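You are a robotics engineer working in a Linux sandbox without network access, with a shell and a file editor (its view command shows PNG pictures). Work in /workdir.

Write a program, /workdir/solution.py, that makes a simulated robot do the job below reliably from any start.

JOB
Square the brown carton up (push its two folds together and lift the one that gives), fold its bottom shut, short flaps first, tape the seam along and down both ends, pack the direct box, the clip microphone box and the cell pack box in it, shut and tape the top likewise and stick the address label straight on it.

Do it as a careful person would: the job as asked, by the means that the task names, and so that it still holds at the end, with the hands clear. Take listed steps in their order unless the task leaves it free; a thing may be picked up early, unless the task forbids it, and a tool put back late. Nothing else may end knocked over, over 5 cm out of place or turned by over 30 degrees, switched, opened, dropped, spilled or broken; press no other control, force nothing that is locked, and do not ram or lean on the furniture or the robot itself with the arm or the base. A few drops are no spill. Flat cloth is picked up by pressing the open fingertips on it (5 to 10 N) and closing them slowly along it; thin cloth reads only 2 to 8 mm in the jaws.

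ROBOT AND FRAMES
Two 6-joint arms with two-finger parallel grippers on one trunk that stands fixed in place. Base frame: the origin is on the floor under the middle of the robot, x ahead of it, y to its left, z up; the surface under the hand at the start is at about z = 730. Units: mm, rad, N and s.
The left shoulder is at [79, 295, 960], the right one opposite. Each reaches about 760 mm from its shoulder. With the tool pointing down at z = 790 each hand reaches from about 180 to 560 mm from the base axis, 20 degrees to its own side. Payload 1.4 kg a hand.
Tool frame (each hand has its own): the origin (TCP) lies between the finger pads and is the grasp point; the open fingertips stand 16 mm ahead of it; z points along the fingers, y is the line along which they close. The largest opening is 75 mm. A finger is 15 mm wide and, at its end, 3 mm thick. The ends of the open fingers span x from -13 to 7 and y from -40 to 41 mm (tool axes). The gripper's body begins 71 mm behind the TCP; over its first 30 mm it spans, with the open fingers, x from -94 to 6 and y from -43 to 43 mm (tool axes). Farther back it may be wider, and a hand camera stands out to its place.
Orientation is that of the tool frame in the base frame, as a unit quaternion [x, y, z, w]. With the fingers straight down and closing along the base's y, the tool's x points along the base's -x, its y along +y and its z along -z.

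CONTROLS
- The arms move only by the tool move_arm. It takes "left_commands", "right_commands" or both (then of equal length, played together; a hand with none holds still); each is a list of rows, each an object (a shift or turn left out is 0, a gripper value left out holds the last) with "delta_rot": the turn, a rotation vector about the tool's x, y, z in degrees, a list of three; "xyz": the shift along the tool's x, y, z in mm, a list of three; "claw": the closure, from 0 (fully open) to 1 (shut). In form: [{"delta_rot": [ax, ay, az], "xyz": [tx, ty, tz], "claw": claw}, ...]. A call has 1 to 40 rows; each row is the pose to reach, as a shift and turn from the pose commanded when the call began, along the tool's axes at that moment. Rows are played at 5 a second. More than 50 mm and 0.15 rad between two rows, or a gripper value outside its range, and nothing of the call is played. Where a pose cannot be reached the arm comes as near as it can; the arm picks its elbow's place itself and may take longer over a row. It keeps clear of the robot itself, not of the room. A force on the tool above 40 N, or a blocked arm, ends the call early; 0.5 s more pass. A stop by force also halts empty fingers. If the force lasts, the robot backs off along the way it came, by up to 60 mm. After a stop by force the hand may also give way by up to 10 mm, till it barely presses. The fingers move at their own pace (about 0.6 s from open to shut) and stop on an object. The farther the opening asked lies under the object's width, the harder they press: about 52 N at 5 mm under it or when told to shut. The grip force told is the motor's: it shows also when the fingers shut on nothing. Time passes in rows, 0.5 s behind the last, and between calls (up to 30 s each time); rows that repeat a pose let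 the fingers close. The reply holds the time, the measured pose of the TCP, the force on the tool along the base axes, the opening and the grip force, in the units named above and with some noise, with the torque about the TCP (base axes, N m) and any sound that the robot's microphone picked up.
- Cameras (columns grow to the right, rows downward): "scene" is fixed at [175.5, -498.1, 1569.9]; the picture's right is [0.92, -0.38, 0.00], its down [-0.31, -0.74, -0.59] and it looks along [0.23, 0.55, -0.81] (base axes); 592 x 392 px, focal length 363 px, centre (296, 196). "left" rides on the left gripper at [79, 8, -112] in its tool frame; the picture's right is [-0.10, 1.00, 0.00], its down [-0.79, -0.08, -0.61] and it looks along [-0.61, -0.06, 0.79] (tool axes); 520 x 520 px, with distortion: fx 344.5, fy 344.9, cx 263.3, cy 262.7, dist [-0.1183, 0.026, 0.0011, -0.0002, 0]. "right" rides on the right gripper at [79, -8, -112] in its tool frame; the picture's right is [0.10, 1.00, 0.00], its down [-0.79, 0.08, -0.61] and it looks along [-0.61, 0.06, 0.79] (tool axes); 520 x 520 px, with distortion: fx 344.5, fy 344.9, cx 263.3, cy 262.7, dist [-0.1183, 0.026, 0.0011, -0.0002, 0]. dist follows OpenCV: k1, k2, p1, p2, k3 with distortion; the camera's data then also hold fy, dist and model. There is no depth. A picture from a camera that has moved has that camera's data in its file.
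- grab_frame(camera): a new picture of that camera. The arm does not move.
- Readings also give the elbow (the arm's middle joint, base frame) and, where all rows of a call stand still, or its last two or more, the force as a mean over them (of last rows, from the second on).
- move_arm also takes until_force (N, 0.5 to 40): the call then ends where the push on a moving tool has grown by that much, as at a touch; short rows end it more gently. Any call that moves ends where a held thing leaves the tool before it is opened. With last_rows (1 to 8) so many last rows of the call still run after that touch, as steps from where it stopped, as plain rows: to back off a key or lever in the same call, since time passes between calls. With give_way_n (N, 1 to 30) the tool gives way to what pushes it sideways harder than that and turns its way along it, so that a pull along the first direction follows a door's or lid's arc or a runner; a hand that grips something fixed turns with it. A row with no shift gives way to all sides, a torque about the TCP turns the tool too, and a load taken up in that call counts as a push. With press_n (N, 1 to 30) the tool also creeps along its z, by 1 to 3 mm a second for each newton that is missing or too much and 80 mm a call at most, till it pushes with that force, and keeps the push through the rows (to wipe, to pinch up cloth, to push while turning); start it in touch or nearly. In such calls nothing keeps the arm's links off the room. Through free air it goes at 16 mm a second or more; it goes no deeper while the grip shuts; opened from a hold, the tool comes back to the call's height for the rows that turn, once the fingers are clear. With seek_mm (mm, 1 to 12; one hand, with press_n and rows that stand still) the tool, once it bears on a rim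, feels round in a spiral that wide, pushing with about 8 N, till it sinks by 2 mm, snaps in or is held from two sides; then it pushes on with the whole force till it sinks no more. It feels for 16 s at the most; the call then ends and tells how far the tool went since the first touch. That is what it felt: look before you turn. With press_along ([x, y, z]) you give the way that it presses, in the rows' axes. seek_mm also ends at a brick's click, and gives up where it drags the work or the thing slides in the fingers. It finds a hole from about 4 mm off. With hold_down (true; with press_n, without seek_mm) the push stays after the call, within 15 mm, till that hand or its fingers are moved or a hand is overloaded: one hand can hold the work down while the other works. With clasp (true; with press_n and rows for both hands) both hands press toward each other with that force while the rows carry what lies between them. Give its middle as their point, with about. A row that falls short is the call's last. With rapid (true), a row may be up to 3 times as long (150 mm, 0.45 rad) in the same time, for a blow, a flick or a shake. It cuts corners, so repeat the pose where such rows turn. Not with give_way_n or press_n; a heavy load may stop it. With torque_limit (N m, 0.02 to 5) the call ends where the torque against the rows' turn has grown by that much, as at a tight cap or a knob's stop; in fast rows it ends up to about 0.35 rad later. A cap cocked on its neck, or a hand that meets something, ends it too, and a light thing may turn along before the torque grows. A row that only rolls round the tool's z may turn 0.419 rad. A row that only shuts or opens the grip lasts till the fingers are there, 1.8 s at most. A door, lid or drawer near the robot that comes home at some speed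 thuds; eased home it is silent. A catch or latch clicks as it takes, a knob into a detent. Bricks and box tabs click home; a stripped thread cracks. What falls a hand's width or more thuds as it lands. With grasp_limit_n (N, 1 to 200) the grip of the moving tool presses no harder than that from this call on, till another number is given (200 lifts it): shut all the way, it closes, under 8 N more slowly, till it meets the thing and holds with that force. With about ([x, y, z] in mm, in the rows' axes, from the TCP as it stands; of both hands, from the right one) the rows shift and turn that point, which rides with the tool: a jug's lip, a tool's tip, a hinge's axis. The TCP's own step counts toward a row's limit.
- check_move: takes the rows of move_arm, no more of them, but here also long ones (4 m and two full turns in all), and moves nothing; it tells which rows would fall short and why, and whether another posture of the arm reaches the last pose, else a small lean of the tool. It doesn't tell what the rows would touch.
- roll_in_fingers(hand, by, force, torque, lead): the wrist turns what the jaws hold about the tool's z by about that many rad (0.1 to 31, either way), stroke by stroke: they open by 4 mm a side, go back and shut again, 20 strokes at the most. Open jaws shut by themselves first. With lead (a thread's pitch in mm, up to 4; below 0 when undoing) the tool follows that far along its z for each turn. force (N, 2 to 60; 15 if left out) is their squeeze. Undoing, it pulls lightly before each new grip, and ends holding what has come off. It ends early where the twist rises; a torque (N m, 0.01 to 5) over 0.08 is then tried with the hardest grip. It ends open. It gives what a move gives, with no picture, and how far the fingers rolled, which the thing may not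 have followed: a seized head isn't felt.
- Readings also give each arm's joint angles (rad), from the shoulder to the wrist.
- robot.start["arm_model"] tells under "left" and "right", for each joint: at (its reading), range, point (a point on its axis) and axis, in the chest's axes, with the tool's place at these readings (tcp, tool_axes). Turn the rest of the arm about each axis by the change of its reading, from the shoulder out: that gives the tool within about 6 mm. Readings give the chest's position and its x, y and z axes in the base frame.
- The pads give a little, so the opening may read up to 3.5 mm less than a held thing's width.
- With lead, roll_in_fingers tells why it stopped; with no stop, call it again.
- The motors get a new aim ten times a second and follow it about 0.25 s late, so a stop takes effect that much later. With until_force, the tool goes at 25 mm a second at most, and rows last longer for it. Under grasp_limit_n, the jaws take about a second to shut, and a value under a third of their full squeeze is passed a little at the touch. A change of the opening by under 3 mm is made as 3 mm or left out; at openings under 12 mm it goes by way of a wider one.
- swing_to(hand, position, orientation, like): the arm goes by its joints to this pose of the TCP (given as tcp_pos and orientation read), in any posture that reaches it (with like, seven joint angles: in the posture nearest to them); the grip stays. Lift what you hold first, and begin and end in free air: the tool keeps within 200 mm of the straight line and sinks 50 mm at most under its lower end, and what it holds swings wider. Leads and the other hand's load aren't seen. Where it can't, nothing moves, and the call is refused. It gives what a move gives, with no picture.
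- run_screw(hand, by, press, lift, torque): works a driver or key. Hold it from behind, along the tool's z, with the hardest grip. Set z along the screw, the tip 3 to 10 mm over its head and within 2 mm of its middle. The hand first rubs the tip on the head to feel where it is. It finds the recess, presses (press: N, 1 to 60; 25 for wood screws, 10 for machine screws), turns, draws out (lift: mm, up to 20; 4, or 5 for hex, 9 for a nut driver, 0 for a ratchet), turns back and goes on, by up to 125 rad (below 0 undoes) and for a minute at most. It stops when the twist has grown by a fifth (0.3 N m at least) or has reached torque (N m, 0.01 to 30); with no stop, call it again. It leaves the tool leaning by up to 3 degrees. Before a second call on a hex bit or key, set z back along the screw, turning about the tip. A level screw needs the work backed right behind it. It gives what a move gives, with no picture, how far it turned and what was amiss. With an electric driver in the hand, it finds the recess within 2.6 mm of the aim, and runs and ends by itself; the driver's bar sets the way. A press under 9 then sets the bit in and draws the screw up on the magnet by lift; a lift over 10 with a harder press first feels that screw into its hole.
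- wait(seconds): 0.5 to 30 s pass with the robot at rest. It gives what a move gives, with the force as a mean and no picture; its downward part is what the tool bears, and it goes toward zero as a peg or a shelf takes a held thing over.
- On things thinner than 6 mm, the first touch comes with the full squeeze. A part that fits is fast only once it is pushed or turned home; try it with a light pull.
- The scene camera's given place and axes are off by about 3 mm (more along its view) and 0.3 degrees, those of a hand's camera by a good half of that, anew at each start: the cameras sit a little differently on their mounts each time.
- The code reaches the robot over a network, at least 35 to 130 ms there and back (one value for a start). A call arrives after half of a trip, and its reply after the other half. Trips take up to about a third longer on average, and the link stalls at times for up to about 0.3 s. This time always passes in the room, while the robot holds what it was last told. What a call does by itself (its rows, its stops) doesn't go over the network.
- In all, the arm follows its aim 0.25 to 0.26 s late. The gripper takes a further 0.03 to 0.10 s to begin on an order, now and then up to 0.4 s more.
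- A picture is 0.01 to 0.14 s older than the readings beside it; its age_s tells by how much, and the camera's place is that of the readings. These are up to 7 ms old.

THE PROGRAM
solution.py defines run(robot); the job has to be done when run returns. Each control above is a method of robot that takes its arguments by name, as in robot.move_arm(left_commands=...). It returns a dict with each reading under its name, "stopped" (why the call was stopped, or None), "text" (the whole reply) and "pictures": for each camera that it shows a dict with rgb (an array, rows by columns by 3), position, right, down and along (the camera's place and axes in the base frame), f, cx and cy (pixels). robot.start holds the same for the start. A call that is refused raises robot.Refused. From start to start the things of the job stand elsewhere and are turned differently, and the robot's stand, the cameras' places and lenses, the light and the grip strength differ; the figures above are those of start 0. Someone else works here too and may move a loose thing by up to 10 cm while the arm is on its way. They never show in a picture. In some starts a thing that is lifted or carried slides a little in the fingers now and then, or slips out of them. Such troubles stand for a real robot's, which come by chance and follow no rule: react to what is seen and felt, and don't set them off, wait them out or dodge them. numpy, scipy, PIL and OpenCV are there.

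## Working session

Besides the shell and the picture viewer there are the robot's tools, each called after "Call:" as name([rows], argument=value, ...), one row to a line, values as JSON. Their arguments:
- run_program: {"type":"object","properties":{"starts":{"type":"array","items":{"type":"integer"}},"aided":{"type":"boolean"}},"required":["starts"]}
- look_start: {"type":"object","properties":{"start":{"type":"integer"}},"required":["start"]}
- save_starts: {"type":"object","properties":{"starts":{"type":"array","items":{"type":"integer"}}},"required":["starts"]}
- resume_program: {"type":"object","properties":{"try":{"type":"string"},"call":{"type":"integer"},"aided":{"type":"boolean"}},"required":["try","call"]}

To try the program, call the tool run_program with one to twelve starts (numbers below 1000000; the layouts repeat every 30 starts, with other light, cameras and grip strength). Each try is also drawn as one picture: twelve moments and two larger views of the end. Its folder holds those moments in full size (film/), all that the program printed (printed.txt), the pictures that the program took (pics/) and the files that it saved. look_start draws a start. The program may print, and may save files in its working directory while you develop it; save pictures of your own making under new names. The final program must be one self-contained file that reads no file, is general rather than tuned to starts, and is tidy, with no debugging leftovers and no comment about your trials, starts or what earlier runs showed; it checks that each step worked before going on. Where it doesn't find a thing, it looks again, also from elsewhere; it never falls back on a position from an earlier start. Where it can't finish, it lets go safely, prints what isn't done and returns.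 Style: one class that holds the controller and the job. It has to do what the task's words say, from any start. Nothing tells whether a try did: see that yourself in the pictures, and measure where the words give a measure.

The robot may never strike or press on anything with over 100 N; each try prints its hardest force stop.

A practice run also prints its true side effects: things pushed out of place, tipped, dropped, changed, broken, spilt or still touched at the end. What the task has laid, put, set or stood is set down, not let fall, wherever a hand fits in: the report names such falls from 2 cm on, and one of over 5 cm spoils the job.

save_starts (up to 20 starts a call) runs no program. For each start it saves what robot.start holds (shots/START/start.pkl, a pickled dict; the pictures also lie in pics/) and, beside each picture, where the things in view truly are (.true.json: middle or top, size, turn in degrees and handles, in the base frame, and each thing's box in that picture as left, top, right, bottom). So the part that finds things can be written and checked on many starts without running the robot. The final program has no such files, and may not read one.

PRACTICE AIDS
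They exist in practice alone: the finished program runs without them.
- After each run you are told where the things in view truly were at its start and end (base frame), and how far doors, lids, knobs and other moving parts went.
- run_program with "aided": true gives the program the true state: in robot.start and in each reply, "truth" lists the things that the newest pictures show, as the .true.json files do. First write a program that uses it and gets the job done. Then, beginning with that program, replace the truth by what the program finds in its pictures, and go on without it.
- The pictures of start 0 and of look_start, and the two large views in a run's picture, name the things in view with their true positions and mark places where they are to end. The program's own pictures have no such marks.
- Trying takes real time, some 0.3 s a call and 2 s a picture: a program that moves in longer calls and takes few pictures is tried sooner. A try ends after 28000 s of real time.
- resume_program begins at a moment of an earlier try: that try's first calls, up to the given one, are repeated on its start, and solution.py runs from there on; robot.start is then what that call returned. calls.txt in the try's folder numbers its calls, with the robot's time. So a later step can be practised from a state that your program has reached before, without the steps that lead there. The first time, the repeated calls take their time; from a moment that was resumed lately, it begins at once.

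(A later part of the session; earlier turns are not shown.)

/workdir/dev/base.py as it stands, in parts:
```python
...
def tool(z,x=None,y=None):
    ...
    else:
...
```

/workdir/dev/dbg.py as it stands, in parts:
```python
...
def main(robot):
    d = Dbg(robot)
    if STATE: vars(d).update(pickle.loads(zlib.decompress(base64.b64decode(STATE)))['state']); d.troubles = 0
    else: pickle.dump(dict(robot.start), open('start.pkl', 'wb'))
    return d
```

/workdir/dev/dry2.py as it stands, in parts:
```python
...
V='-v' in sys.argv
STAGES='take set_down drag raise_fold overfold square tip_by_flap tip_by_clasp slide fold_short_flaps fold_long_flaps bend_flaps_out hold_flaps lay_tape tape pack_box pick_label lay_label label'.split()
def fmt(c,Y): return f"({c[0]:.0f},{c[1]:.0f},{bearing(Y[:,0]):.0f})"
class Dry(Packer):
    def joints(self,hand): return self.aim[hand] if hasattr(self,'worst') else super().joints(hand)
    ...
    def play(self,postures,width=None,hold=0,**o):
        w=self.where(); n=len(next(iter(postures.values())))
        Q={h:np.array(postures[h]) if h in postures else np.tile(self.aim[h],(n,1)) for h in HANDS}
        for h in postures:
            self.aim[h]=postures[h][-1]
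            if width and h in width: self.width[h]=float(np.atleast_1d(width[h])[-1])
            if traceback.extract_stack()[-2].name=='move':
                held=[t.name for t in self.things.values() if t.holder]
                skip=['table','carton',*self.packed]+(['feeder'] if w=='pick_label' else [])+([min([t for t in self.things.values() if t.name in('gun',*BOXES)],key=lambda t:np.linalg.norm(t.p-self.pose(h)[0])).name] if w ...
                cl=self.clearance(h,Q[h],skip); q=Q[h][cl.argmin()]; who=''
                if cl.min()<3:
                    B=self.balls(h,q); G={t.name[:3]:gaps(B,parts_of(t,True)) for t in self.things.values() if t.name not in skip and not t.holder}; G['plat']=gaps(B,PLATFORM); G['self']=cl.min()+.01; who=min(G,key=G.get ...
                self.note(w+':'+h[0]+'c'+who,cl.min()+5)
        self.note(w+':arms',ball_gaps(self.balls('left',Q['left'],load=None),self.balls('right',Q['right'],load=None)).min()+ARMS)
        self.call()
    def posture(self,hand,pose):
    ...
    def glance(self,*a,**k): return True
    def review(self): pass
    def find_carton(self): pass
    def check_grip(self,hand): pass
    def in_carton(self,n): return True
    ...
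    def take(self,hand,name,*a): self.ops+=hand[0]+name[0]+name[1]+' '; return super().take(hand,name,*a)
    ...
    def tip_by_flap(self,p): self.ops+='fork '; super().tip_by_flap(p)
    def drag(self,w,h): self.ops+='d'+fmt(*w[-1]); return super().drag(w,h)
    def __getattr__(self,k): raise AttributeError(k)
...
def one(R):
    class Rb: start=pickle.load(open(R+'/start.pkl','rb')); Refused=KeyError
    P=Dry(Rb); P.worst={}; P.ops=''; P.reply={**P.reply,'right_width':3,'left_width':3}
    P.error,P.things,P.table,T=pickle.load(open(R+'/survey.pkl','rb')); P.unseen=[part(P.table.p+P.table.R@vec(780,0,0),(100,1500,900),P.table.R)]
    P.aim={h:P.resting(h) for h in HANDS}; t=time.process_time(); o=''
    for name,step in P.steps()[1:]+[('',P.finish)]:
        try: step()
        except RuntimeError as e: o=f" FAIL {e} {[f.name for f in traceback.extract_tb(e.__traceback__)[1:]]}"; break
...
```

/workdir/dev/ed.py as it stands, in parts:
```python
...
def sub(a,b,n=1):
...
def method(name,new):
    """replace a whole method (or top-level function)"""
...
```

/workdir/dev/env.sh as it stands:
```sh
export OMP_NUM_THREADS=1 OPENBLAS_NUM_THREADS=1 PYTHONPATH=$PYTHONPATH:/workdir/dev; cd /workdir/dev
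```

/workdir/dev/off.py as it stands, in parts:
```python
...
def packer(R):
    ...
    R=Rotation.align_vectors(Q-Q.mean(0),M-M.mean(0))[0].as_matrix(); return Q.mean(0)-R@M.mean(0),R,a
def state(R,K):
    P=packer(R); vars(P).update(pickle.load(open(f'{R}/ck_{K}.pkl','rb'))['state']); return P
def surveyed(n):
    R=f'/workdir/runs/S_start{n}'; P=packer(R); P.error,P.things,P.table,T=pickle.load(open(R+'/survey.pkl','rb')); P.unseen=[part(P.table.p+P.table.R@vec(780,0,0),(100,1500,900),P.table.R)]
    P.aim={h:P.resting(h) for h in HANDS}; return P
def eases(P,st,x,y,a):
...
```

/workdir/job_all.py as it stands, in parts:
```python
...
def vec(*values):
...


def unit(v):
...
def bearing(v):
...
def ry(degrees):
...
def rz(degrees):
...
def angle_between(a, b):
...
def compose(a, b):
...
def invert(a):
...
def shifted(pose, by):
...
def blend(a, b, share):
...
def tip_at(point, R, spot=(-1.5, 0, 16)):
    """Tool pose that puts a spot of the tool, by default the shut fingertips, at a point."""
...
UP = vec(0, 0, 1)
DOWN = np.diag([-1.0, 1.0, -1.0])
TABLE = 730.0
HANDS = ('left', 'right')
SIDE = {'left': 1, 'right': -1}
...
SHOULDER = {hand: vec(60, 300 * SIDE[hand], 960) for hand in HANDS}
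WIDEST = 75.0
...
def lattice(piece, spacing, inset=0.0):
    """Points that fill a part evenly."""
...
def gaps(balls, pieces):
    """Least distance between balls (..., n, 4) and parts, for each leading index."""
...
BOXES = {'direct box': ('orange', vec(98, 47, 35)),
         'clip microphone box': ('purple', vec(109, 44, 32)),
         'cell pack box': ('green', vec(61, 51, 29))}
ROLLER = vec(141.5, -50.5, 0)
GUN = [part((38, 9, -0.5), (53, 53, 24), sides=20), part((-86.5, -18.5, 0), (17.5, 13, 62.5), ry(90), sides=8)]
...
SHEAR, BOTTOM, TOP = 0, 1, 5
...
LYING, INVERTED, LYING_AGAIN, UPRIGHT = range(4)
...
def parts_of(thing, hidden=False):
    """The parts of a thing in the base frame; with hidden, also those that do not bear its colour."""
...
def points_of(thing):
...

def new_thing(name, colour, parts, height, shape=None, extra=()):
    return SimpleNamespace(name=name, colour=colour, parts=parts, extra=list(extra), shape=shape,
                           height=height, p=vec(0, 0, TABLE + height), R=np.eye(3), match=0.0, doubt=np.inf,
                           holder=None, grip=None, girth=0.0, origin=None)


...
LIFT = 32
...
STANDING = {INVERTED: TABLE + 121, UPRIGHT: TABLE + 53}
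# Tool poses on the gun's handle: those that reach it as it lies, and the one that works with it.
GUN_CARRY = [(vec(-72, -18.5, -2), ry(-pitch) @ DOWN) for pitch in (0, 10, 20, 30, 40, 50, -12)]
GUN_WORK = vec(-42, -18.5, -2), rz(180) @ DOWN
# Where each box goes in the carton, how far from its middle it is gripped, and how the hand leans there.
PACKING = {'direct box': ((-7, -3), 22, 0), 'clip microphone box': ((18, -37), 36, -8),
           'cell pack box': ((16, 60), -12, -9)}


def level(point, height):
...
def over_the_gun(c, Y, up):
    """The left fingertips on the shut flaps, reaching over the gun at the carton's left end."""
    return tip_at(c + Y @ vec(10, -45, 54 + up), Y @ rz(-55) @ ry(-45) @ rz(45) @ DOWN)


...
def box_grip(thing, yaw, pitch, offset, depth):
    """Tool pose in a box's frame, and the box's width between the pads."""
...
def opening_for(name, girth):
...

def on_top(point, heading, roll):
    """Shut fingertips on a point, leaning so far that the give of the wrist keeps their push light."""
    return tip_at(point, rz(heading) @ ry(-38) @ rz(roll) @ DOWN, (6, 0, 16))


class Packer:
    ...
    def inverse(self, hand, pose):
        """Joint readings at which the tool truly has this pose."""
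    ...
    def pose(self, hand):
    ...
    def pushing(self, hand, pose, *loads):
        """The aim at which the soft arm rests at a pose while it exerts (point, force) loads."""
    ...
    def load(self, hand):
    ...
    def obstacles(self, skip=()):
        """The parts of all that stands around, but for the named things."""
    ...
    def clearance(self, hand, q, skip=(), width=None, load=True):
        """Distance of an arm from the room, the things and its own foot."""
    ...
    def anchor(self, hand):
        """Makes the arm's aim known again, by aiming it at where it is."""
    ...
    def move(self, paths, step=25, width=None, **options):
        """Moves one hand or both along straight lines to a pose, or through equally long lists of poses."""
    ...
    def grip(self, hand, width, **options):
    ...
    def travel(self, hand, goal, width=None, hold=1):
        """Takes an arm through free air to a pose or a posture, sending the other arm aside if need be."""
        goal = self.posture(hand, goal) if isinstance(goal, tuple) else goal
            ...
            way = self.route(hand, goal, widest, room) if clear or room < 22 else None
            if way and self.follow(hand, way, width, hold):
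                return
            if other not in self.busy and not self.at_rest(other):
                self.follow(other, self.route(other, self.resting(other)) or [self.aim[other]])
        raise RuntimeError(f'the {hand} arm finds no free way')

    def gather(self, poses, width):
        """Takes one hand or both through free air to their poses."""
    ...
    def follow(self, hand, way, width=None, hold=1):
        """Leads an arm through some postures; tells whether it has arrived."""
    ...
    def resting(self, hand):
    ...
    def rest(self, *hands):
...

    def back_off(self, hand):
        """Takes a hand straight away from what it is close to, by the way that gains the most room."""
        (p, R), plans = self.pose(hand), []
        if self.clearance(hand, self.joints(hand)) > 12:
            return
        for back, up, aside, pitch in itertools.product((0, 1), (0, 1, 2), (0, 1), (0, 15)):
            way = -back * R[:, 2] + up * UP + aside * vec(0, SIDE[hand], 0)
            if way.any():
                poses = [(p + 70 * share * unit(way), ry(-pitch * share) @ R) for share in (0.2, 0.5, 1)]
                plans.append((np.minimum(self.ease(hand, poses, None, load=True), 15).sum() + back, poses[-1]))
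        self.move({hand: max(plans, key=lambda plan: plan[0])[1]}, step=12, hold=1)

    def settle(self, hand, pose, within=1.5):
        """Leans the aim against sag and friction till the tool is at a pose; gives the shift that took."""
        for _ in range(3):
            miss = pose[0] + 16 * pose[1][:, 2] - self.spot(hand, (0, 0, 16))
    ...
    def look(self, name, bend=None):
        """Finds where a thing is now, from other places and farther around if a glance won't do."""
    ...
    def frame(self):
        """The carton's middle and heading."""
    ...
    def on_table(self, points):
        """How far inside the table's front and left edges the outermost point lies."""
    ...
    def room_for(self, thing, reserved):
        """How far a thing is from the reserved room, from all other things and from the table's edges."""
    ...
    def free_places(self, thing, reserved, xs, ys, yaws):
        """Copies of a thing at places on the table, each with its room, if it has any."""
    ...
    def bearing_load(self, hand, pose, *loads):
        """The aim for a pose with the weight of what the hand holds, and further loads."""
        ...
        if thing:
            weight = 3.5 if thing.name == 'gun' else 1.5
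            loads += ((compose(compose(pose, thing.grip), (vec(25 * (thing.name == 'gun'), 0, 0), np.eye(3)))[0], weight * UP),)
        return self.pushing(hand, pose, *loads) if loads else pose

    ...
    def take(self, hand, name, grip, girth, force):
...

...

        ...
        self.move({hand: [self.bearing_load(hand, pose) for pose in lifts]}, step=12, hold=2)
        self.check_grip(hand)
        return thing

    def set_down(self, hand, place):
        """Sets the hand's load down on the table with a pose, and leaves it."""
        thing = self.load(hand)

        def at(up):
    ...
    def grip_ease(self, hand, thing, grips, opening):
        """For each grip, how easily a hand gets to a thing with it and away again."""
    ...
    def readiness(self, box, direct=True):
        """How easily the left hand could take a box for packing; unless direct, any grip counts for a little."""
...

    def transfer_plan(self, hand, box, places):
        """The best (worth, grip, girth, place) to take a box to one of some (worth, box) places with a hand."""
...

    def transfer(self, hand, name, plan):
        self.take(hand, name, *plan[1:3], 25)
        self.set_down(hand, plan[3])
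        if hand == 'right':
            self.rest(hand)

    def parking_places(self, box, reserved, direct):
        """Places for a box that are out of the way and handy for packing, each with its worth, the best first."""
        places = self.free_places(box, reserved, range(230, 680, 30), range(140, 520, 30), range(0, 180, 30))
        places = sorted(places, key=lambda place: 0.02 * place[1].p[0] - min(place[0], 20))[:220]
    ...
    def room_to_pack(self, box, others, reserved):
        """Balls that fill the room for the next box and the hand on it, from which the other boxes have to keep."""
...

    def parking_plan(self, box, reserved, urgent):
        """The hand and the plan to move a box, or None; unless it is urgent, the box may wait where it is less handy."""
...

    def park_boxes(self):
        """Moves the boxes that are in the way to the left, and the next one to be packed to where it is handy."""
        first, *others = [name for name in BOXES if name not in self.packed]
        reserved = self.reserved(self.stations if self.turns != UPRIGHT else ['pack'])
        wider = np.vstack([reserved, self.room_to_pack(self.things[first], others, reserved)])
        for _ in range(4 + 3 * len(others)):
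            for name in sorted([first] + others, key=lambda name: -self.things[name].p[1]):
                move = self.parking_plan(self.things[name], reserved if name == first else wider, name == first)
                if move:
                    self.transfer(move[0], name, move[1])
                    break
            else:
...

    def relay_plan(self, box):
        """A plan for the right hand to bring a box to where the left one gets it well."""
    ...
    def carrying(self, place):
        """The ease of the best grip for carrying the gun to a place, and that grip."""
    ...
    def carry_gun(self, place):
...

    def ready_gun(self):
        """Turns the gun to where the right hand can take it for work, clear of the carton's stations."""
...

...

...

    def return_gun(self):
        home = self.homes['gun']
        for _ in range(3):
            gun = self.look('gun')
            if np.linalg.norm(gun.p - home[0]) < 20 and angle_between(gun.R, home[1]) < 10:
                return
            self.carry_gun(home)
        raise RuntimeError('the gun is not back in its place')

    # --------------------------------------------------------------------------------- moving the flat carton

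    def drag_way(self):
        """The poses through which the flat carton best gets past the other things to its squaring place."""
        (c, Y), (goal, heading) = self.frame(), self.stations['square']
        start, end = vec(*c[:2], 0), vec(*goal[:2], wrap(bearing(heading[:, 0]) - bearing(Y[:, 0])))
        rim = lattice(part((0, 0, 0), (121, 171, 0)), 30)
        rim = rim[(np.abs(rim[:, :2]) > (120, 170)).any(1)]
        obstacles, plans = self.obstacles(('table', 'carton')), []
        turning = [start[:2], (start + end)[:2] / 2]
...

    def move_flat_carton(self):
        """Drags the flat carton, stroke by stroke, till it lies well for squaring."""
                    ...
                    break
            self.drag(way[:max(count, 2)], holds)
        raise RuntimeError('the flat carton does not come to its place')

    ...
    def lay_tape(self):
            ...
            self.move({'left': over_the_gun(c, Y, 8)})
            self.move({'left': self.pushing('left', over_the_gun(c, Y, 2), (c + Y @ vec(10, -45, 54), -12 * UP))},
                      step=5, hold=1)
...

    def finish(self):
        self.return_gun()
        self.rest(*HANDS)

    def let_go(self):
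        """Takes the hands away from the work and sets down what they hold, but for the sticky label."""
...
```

```bash
. /workdir/dev/env.sh; cat > /tmp/e.py <<'E'
from ed import *
sub('''    return tip_at(c + Y @ vec(10, -45, 54 + up), Y @ rz(-55) @ ry(-45) @ rz(45) @ DOWN)''',
    '''    return tip_at(c + Y @ vec(8, 0, 54 + up), Y @ rz(-80) @ ry(-34) @ rz(-48) @ DOWN)''')
sub("(c + Y @ vec(10, -45, 54), -12 * UP))},","(c + Y @ vec(8, 0, 54), -11 * UP))},")
sub('''GUN_CARRY = [(vec(-72, -18.5, -2), ry(-pitch) @ DOWN) for pitch in (0, 10, 20, 30, 40, 50, -12)]
GUN_WORK = vec(-42, -18.5, -2), rz(180) @ DOWN
''','''GUN_WORK = vec(-42, -18.5, -2), rz(180) @ DOWN
GUN_CARRY = [(GUN_WORK[0], ry(-pitch) @ GUN_WORK[1]) for pitch in (0, 12, -12)]
GUN_CARRY += [(vec(-72, -18.5, -2), ry(-pitch) @ DOWN) for pitch in (0, 10, 20, 30, 40, 50)]
GUN_CARRY += [(vec(-52, -18.5, -2), ry(-pitch) @ GUN_WORK[1]) for pitch in (-24, 24)]
''')
sub('''# Tool poses on the gun's handle: those that reach it as it lies, and the one that works with it.''','''# Tool poses on the gun's handle: the one that works with it, and those that may carry it.''')
sub('''def on_top(point, heading, roll):
    """Shut fingertips on a point, leaning so far that the give of the wrist keeps their push light."""
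    return tip_at(point, rz(heading) @ ry(-38) @ rz(roll) @ DOWN, (6, 0, 16))''','''def on_top(point, heading, roll, lean=38):
    """Shut fingertips on a point, leaning so far that the give of the wrist keeps their push light."""
    return tip_at(point, rz(heading) @ ry(-lean) @ rz(roll) @ DOWN, (6, 0, 16))''')
method('back_off','''    def back_off(self, hand):
        """Takes a hand straight away from what it is close to, by the way that gains the most room."""
        (p, R), q, plans = self.pose(hand), self.joints(hand), []
        if self.clearance(hand, q) > 12 and self.apart(hand, q) > 75:
            return
        for back, up, aside, ahead, pitch in itertools.product((0, 1), (0, 1, 2), (0, 1), (0, 1), (0, 15)):
            way = -back * R[:, 2] + vec(ahead, aside * SIDE[hand], up)
            if way.any():
                poses = [(p + 70 * share * unit(way), ry(-pitch * share) @ R) for share in (0.2, 0.5, 1)]
                apart = self.apart(hand, np.array([self.inverse(hand, pose) for pose in poses]))
                room = np.minimum(self.ease(hand, poses, None, load=True), 15) + 0.5 * np.minimum(apart, 110)
                plans.append((room.sum() + back - ahead, poses[-1]))
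        self.play({hand: [self.posture(hand, blend((p, R), max(plans, key=lambda plan: plan[0])[1], share))
                          for share in np.linspace(0, 1, 7)[1:]]}, hold=1)
''')
sub('''            if way and self.follow(hand, way, width, hold):
                return
''','''            if way and self.follow(hand, way, width, hold):
                return
            if way:
                self.back_off(hand)
''')
sub('''    def finish(self):
        self.return_gun()
''','''    def finish(self):
        self.let_go()
        self.return_gun()
''')
sub('''        self.check_grip(hand)
        return thing

''','''        self.check_grip(hand)
        if thing.grip[0][2] > measured[2] + 9:
            self.release(hand, thing.origin)
            raise RuntimeError(f'the {name} has slid in the fingers')
        return thing

''')
method('set_down','''    def over(self, hand, place, up):
        """The tool's pose with its load so high over a place."""
        return shifted(compose(place, invert(self.load(hand).grip)), up * UP)

    def release(self, hand, place):
        """Lowers the hand's load onto the table, where it gets this pose, and leaves it."""
        thing, above = self.load(hand), self.over(hand, place, 60)
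        self.move({hand: self.bearing_load(hand, self.over(hand, place, 12))}, step=15, hold=1)
        self.move({hand: self.over(hand, place, -1)}, step=5, hold=2)
        self.grip(hand, opening_for(thing.name, thing.girth))
        thing.holder, thing.p, thing.R = None, *place
        self.move({hand: above}, hold=1)
        self.glance(thing.name)

    def set_down(self, hand, place):
        self.travel(hand, self.bearing_load(hand, self.over(hand, place, LIFT)), hold=2)
        self.check_grip(hand)
        self.release(hand, place)
''')
method('drag','''    def drag(self, name, way, holds, force):
        """Presses fingertips on a thing and leads it along a way; a hold is a spot on it and the lean of the tool."""
        thing, last = self.things[name], len(way) - 1

        def aim(hand, k, push, up):
            point, before = (way[i][0] + way[i][1] @ holds[hand][0] for i in (k, max(k - 1, 0)))
            pull = 0.4 * (push + thing.weight) * (point - before) / max(np.linalg.norm(point - before), 2) * (push > 0)
            return self.pushing(hand, on_top(point + up * UP, *holds[hand][1:]), (point, pull - push * UP))

        def play(*stages, **options):
            self.move({hand: [aim(hand, *stage) for stage in stages] for hand in holds}, **options)

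        self.gather({hand: aim(hand, 0, 0, 40) for hand in holds}, dict.fromkeys(holds, 0))
        before = points_of(thing)
        self.glance(name)
        if np.abs(points_of(thing) - before).mean() < 6:
            play((0, 0, 6), step=12)
            play((0, force, -1), step=4, hold=2)
            play(*[(k, force, -1) for k in range(len(way))], step=8, hold=2)
            thing.p, thing.R = compose(way[last], compose(invert(way[0]), (thing.p, thing.R)))
            play((last, 0, 8), (last, 0, 40), step=12, hold=1)
''')
sub("self.drag(way[:max(count, 2)], holds)","self.drag('carton', way[:max(count, 2)], holds, 3)")
sub('''    def move_flat_carton(self):''','''    def towing(self, thing, shift):
        """How easily a hand slides a thing by a shift, the way of its top and that hand's hold."""
        top = level(thing.p + thing.R @ thing.balance, points_of(thing)[:, 2].max())
        points, plans = [top, top + shift, top + 40 * UP, top + shift + 40 * UP], []
        for hand in HANDS:
            headings = bearing(top - SHOULDER[hand]) + vec(0, -20, 20)
            leans = [(heading, roll, lean) for lean, roll in ((38, 0), (46, 0), (54, 50), (54, -50), (62, 75), (62, -75))
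                     for heading in headings]
            ease = self.ease(hand, [on_top(point, *lean) for lean in leans for point in points], 0, [thing.name])
            ease = np.minimum(ease.reshape(len(leans), -1).min(1), 15) - 0.1 * np.arange(len(leans))
            plans.append((ease.max(), {hand: (np.zeros(3), *leans[ease.argmax()])}))
        ease, holds = max(plans, key=lambda plan: plan[0])
        return ease, [(top + share * shift, np.eye(3)) for share in np.linspace(0, 1, 6)], holds

    def tow(self, name, shift):
        thing = self.things[name]
        self.drag(name, *self.towing(thing, shift)[1:], 3 + 1.5 * thing.weight)
        self.look(name)

    def fetching(self, thing, handiness):
        """The shift that makes a thing the most handy and by which it can be towed, if one does it any good."""
        points = np.vstack([lattice(piece, 30) for piece in parts_of(thing, hidden=True)])
        others, now, plans = self.obstacles(('table', thing.name)), handiness(thing), []

        def room(shift):
            return min(gaps(np.c_[points + shift, np.zeros(len(points))], others), self.on_table(points + shift) + 20)

        for length, angle in itertools.product((40, 80, 120), range(0, 360, 20)):
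            moved, shift = copy.copy(thing), rz(angle) @ vec(length, 0, 0)
            moved.p = thing.p + shift
            if min(room(share * shift) for share in (0.3, 0.6, 1)) > min(room(0) - 1, 10):
                plans.append((min(handiness(moved), 14) - 0.02 * length, shift))
        plans = sorted([plan for plan in plans if plan[0] > now + 5], key=lambda plan: -plan[0])
        return next((shift for _, shift in plans if self.towing(thing, shift)[0] > -3), None)

    def move_flat_carton(self):''')
sub('''    # --------------------------------------------------------------------------------- moving the flat carton''','''    # ------------------------------------------------------------------------- sliding things under the fingertips''')
method('ready_gun','''    def gun_handiness(self, gun):
        return self.grip_ease('right', gun, GUN_CARRY, 66).max()

    def fetch_gun(self):
        """Tows the gun to where the right hand can grip it."""
        self.homes.setdefault('gun', (self.things['gun'].p, self.things['gun'].R))
        shift = self.fetching(self.things['gun'], self.gun_handiness)
        if shift is None:
            raise RuntimeError('the gun cannot be gripped')
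        self.tow('gun', shift)

    def ready_gun(self):
        """Turns the gun to where the right hand can take it for work, clear of the carton's stations."""
        gun = self.things['gun']
        reserved = self.reserved(self.stations if self.things['carton'].shape[SHEAR] < 20 else ['tape'])

        def worth(room, placed):
            return min(room, self.grip_ease('right', placed, [GUN_WORK], 66)[0], 20)

        for _ in range(5):
            now = worth(self.room_for(gun, reserved), gun)
            if now > min(self.gun_worth - 6, 6):
                return
            places = self.free_places(gun, reserved, range(300, 600, 30), range(-680, -330, 30), range(20, 120, 10))
            places = sorted([(worth(*place), place[1]) for place in places], key=lambda place: -place[0])[:60]
            self.gun_worth = places[0][0] if places else now
            places = [(min(value, self.carrying((placed.p, placed.R))[0] + 8), placed) for value, placed in places]
            value, best = max(places, default=(now, None),
                              key=lambda place: place[0] - 0.01 * np.linalg.norm(place[1].p - gun.p))
            if value > max(now, min(self.gun_worth - 6, 4)):
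                self.carry_gun((best.p, best.R))
                self.rest('right')
                return
            if self.gun_worth > now + 6:
                self.fetch_gun()
        raise RuntimeError('there is no place for the gun')
''')
method('return_gun','''    def return_gun(self):
        """Puts the gun back as it lay; where the grip does not reach that far, it is towed the last of the way."""
        p, R = self.homes['gun']
        places = [(p + short * unit(level(SHOULDER['right'] - p, 0)), R) for short in range(0, 161, 10)]
        for _ in range(7):
            gun = self.look('gun')
            off, straight = np.linalg.norm(gun.p - p), angle_between(gun.R, R) < 15
            if straight and off < 25:
                return
            place = next((place for place in places if self.carrying(place)[0] > 0), None)
            if straight and off < (np.linalg.norm(place[0] - p) + 25 if place else 170):
                self.tow('gun', level(p - gun.p, 0))
            elif place:
                self.carry_gun(place)
            else:
                self.fetch_gun()
        raise RuntimeError('the gun is not back in its place')
''')
method('parking_plan','''    def box_handiness(self, box):
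        grips = [box_grip(box, yaw, pitch, 0, 18)[0] for yaw in range(0, 360, 90 if box.parts[0].half[0] < 32 else 180)
                 for pitch in (0, 24, 45)]
        return max(self.grip_ease(hand, box, grips, WIDEST).max() for hand in HANDS)

    def park(self, name, reserved, urgent):
        """Moves a box if it should be and can be moved, and tells so; unless it is urgent, it may wait less handily."""
        box = self.things[name]
        state, places = min(self.room_for(box, reserved), self.readiness(box, urgent)), []
        if state > 5:
            return False
        for direct, least in [(True, state + 4)] if urgent else [(True, 5), (False, state + 4)]:
            places = [place for place in self.parking_places(box, reserved, direct) if place[0] > least]
            if self.transfer('left', name, self.transfer_plan('left', box, places)):
                return True
        return bool(places) and self.transfer('right', name, self.relay_plan(box))

    def fetch_box(self, name):
        """Tows a box that no hand can grip to where one can, and tells whether it did."""
        box = self.things[name]
        shift = self.fetching(box, self.box_handiness) if self.box_handiness(box) < 0 else None
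        if shift is not None:
            self.tow(name, shift)
        return shift is not None
''')
method('park_boxes','''    def park_boxes(self):
        """Moves the boxes that are in the way to the left, and the next one to be packed to where it is handy."""
        first, *others = [name for name in BOXES if name not in self.packed]
        reserved = self.reserved(self.stations if self.turns != UPRIGHT else ['pack'])
        wider = np.vstack([reserved, self.room_to_pack(self.things[first], others, reserved)])
        for _ in range(4 + 3 * len(others)):
            names = sorted([first] + others, key=lambda name: -self.things[name].p[1])
            if not (any(self.park(name, reserved if name == first else wider, name == first) for name in names)
                    or any(self.fetch_box(name) for name in names)):
                return
''')
method('transfer','''    def transfer(self, hand, name, plan):
        """Carries out a plan to move a box, and tells whether there was one."""
        if plan:
            self.take(hand, name, *plan[1:3], 25)
            self.set_down(hand, plan[3])
            if hand == 'right':
                self.rest(hand)
        return bool(plan)
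''')
sub('''            weight = 3.5 if thing.name == 'gun' else 1.5
            loads += ((compose(compose(pose, thing.grip), (vec(25 * (thing.name == 'gun'), 0, 0), np.eye(3)))[0], weight * UP),)
''','''            p, R = compose(pose, thing.grip)
            loads += ((p + R @ thing.balance, thing.weight * UP),)
''')
sub('''def new_thing(name, colour, parts, height, shape=None, extra=()):
    return SimpleNamespace(name=name, colour=colour, parts=parts, extra=list(extra), shape=shape,
''','''def new_thing(name, colour, parts, height, shape=None, extra=()):
    """A thing on the table; balance is where its weight bears, in its own frame."""
    return SimpleNamespace(name=name, colour=colour, parts=parts, extra=list(extra), shape=shape,
                           weight=WEIGHTS.get(name, 1.5), balance=vec(25 * (name == 'gun'), 0, 0),
''')
sub('''ROLLER = vec(141.5''','''WEIGHTS = {'gun': 3.5, 'carton': 0.0, 'label': 0.0}
ROLLER = vec(141.5''')
E
python3 /tmp/e.py; cat link.py; python3 - <<'E'
s=open('dry2.py').read()
s=s.replace("def drag(self,w,h): self.ops+='d'+fmt(*w[-1]); return super().drag(w,h)","def drag(self,n,w,h,f): self.ops+='d'+(fmt(*w[-1]) if n=='carton' else list(h)[0][0]+n[:2]+str((w[-1][0]-w[0][0])[:2].round())); return super().drag(n,w,h,f)")
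s=s.replace("    P.aim={h:P.resting(h) for h in HANDS}; t=","    upgrade(P); P.aim={h:P.resting(h) for h in HANDS}; t=")
s=s.replace("if w in('take','set_down') else [])","if w in('take','set_down','drag') else [])")
s=s.replace("    def review(self): pass","    def review(self): pass\n    def anchor(self,h): pass\n    def back_off(self,h): pass")
s=s.replace("'right_width':3,'left_width':3}","'right_width':3,'left_width':3,'left_gripper_force':0,'right_gripper_force':0}")
open('dry2.py','w').write(s)
s=open('off.py').read()
s=s.replace("def state(R,K):\n    P=packer(R); vars(P).update(pickle.load(open(f'{R}/ck_{K}.pkl','rb'))['state']); return P","""def upgrade(P):
    for n,t in P.things.items():
        for k,v in vars(new_thing(n,t.colour,t.parts,t.p[2]-TABLE)).items(): vars(t).setdefault(k,v)
    return P
def state(R,K):
    P=packer(R); vars(P).update(pickle.load(open(f'{R}/ck_{K}.pkl','rb'))['state']); return upgrade(P)""")
s=s.replace("P.aim={h:P.resting(h) for h in HANDS}; return P","P.aim={h:P.resting(h) for h in HANDS}; return upgrade(P)")
open('off.py','w').write(s)
s=open('dbg.py').read()
s=s.replace("['state']); d.troubles = 0","['state']); d.troubles = 0; [vars(t).setdefault(k, v) for n, t in d.things.items() for k, v in vars(new_thing(n, t.colour, t.parts, t.p[2] - TABLE)).items()]")
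open('dbg.py','w').write(s)
E
python3 link.py; timeout 575 python3 dry2.py 'S_start[25][12]' -v 2>&1 | grep -v "The label"
```

```text
# links the newest whole run of each start as runs/S_start<layout>, with survey.pkl from its first checkpoint
import glob,os,pickle
for R in sorted(glob.glob('/workdir/runs/[0-9]*_start*')):
    if int(R.split('/')[-1][:3])>=77 and os.path.exists(R+'/start.pkl') and os.path.exists(R+'/ck_1.pkl'):
        n=int(R.split('start')[-1])
        for old in glob.glob('/workdir/runs/S_start*'):
            if int(old.split('start')[-1])%30==n%30: os.remove(old)
        s=pickle.load(open(R+'/ck_1.pkl','rb'))['state']; pickle.dump((s['error'],s['things'],s['table'],{}),open(R+'/survey.pkl','wb'))
        os.symlink(R,f'/workdir/runs/S_start{n}')
51 24s t(423,-116,-1) p(426,45,0) s(446,-154,-4) rgu lcl ldi dlce[-40.  69.]lce d(446,-154,-4)fork rgu fork slide ldi lcl lce lce slide rgu rgu fold_long_flaps:ls5
22 30s t(440,-110,3) p(450,69,0) s(480,-154,2) drgu[-20.  35.]rgu rdi ldi rcl lcl rce lce d(523,-269,-11)d(480,-154,2)fork rgu fork slide ldi lcl dlcl[80.  0.]lcl dlcl[80.  0.]lcl dlcl[80.  0.]lcl lcl lce lce slide rgu rgu drgu[ 25. -17.]take:ls5 drag:ls-13 tip_by_flap:rs3 fold_long_flaps:ls-19 pack_box:ls-22
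```

```bash
cd /workdir; wc -l src/*.py; cat dev/env.sh; ls runs | tail -8
```

```text
   296 src/a_geometry.py
    93 src/a_pictures.py
   129 src/a_poses.py
   361 src/b_motion.py
   419 src/c_vision.py
   163 src/d_stations.py
   397 src/e_handling.py
   294 src/f_carton.py
   106 src/g_tape.py
   170 src/h_pack.py
    81 src/i_work.py
     4 src/z_run.py
  2513 total
export OMP_NUM_THREADS=1 OPENBLAS_NUM_THREADS=1 PYTHONPATH=$PYTHONPATH:/workdir/dev; cd /workdir/dev
S_start43
S_start44
S_start46
S_start47
S_start49
S_start51
S_start61
S_start62
```

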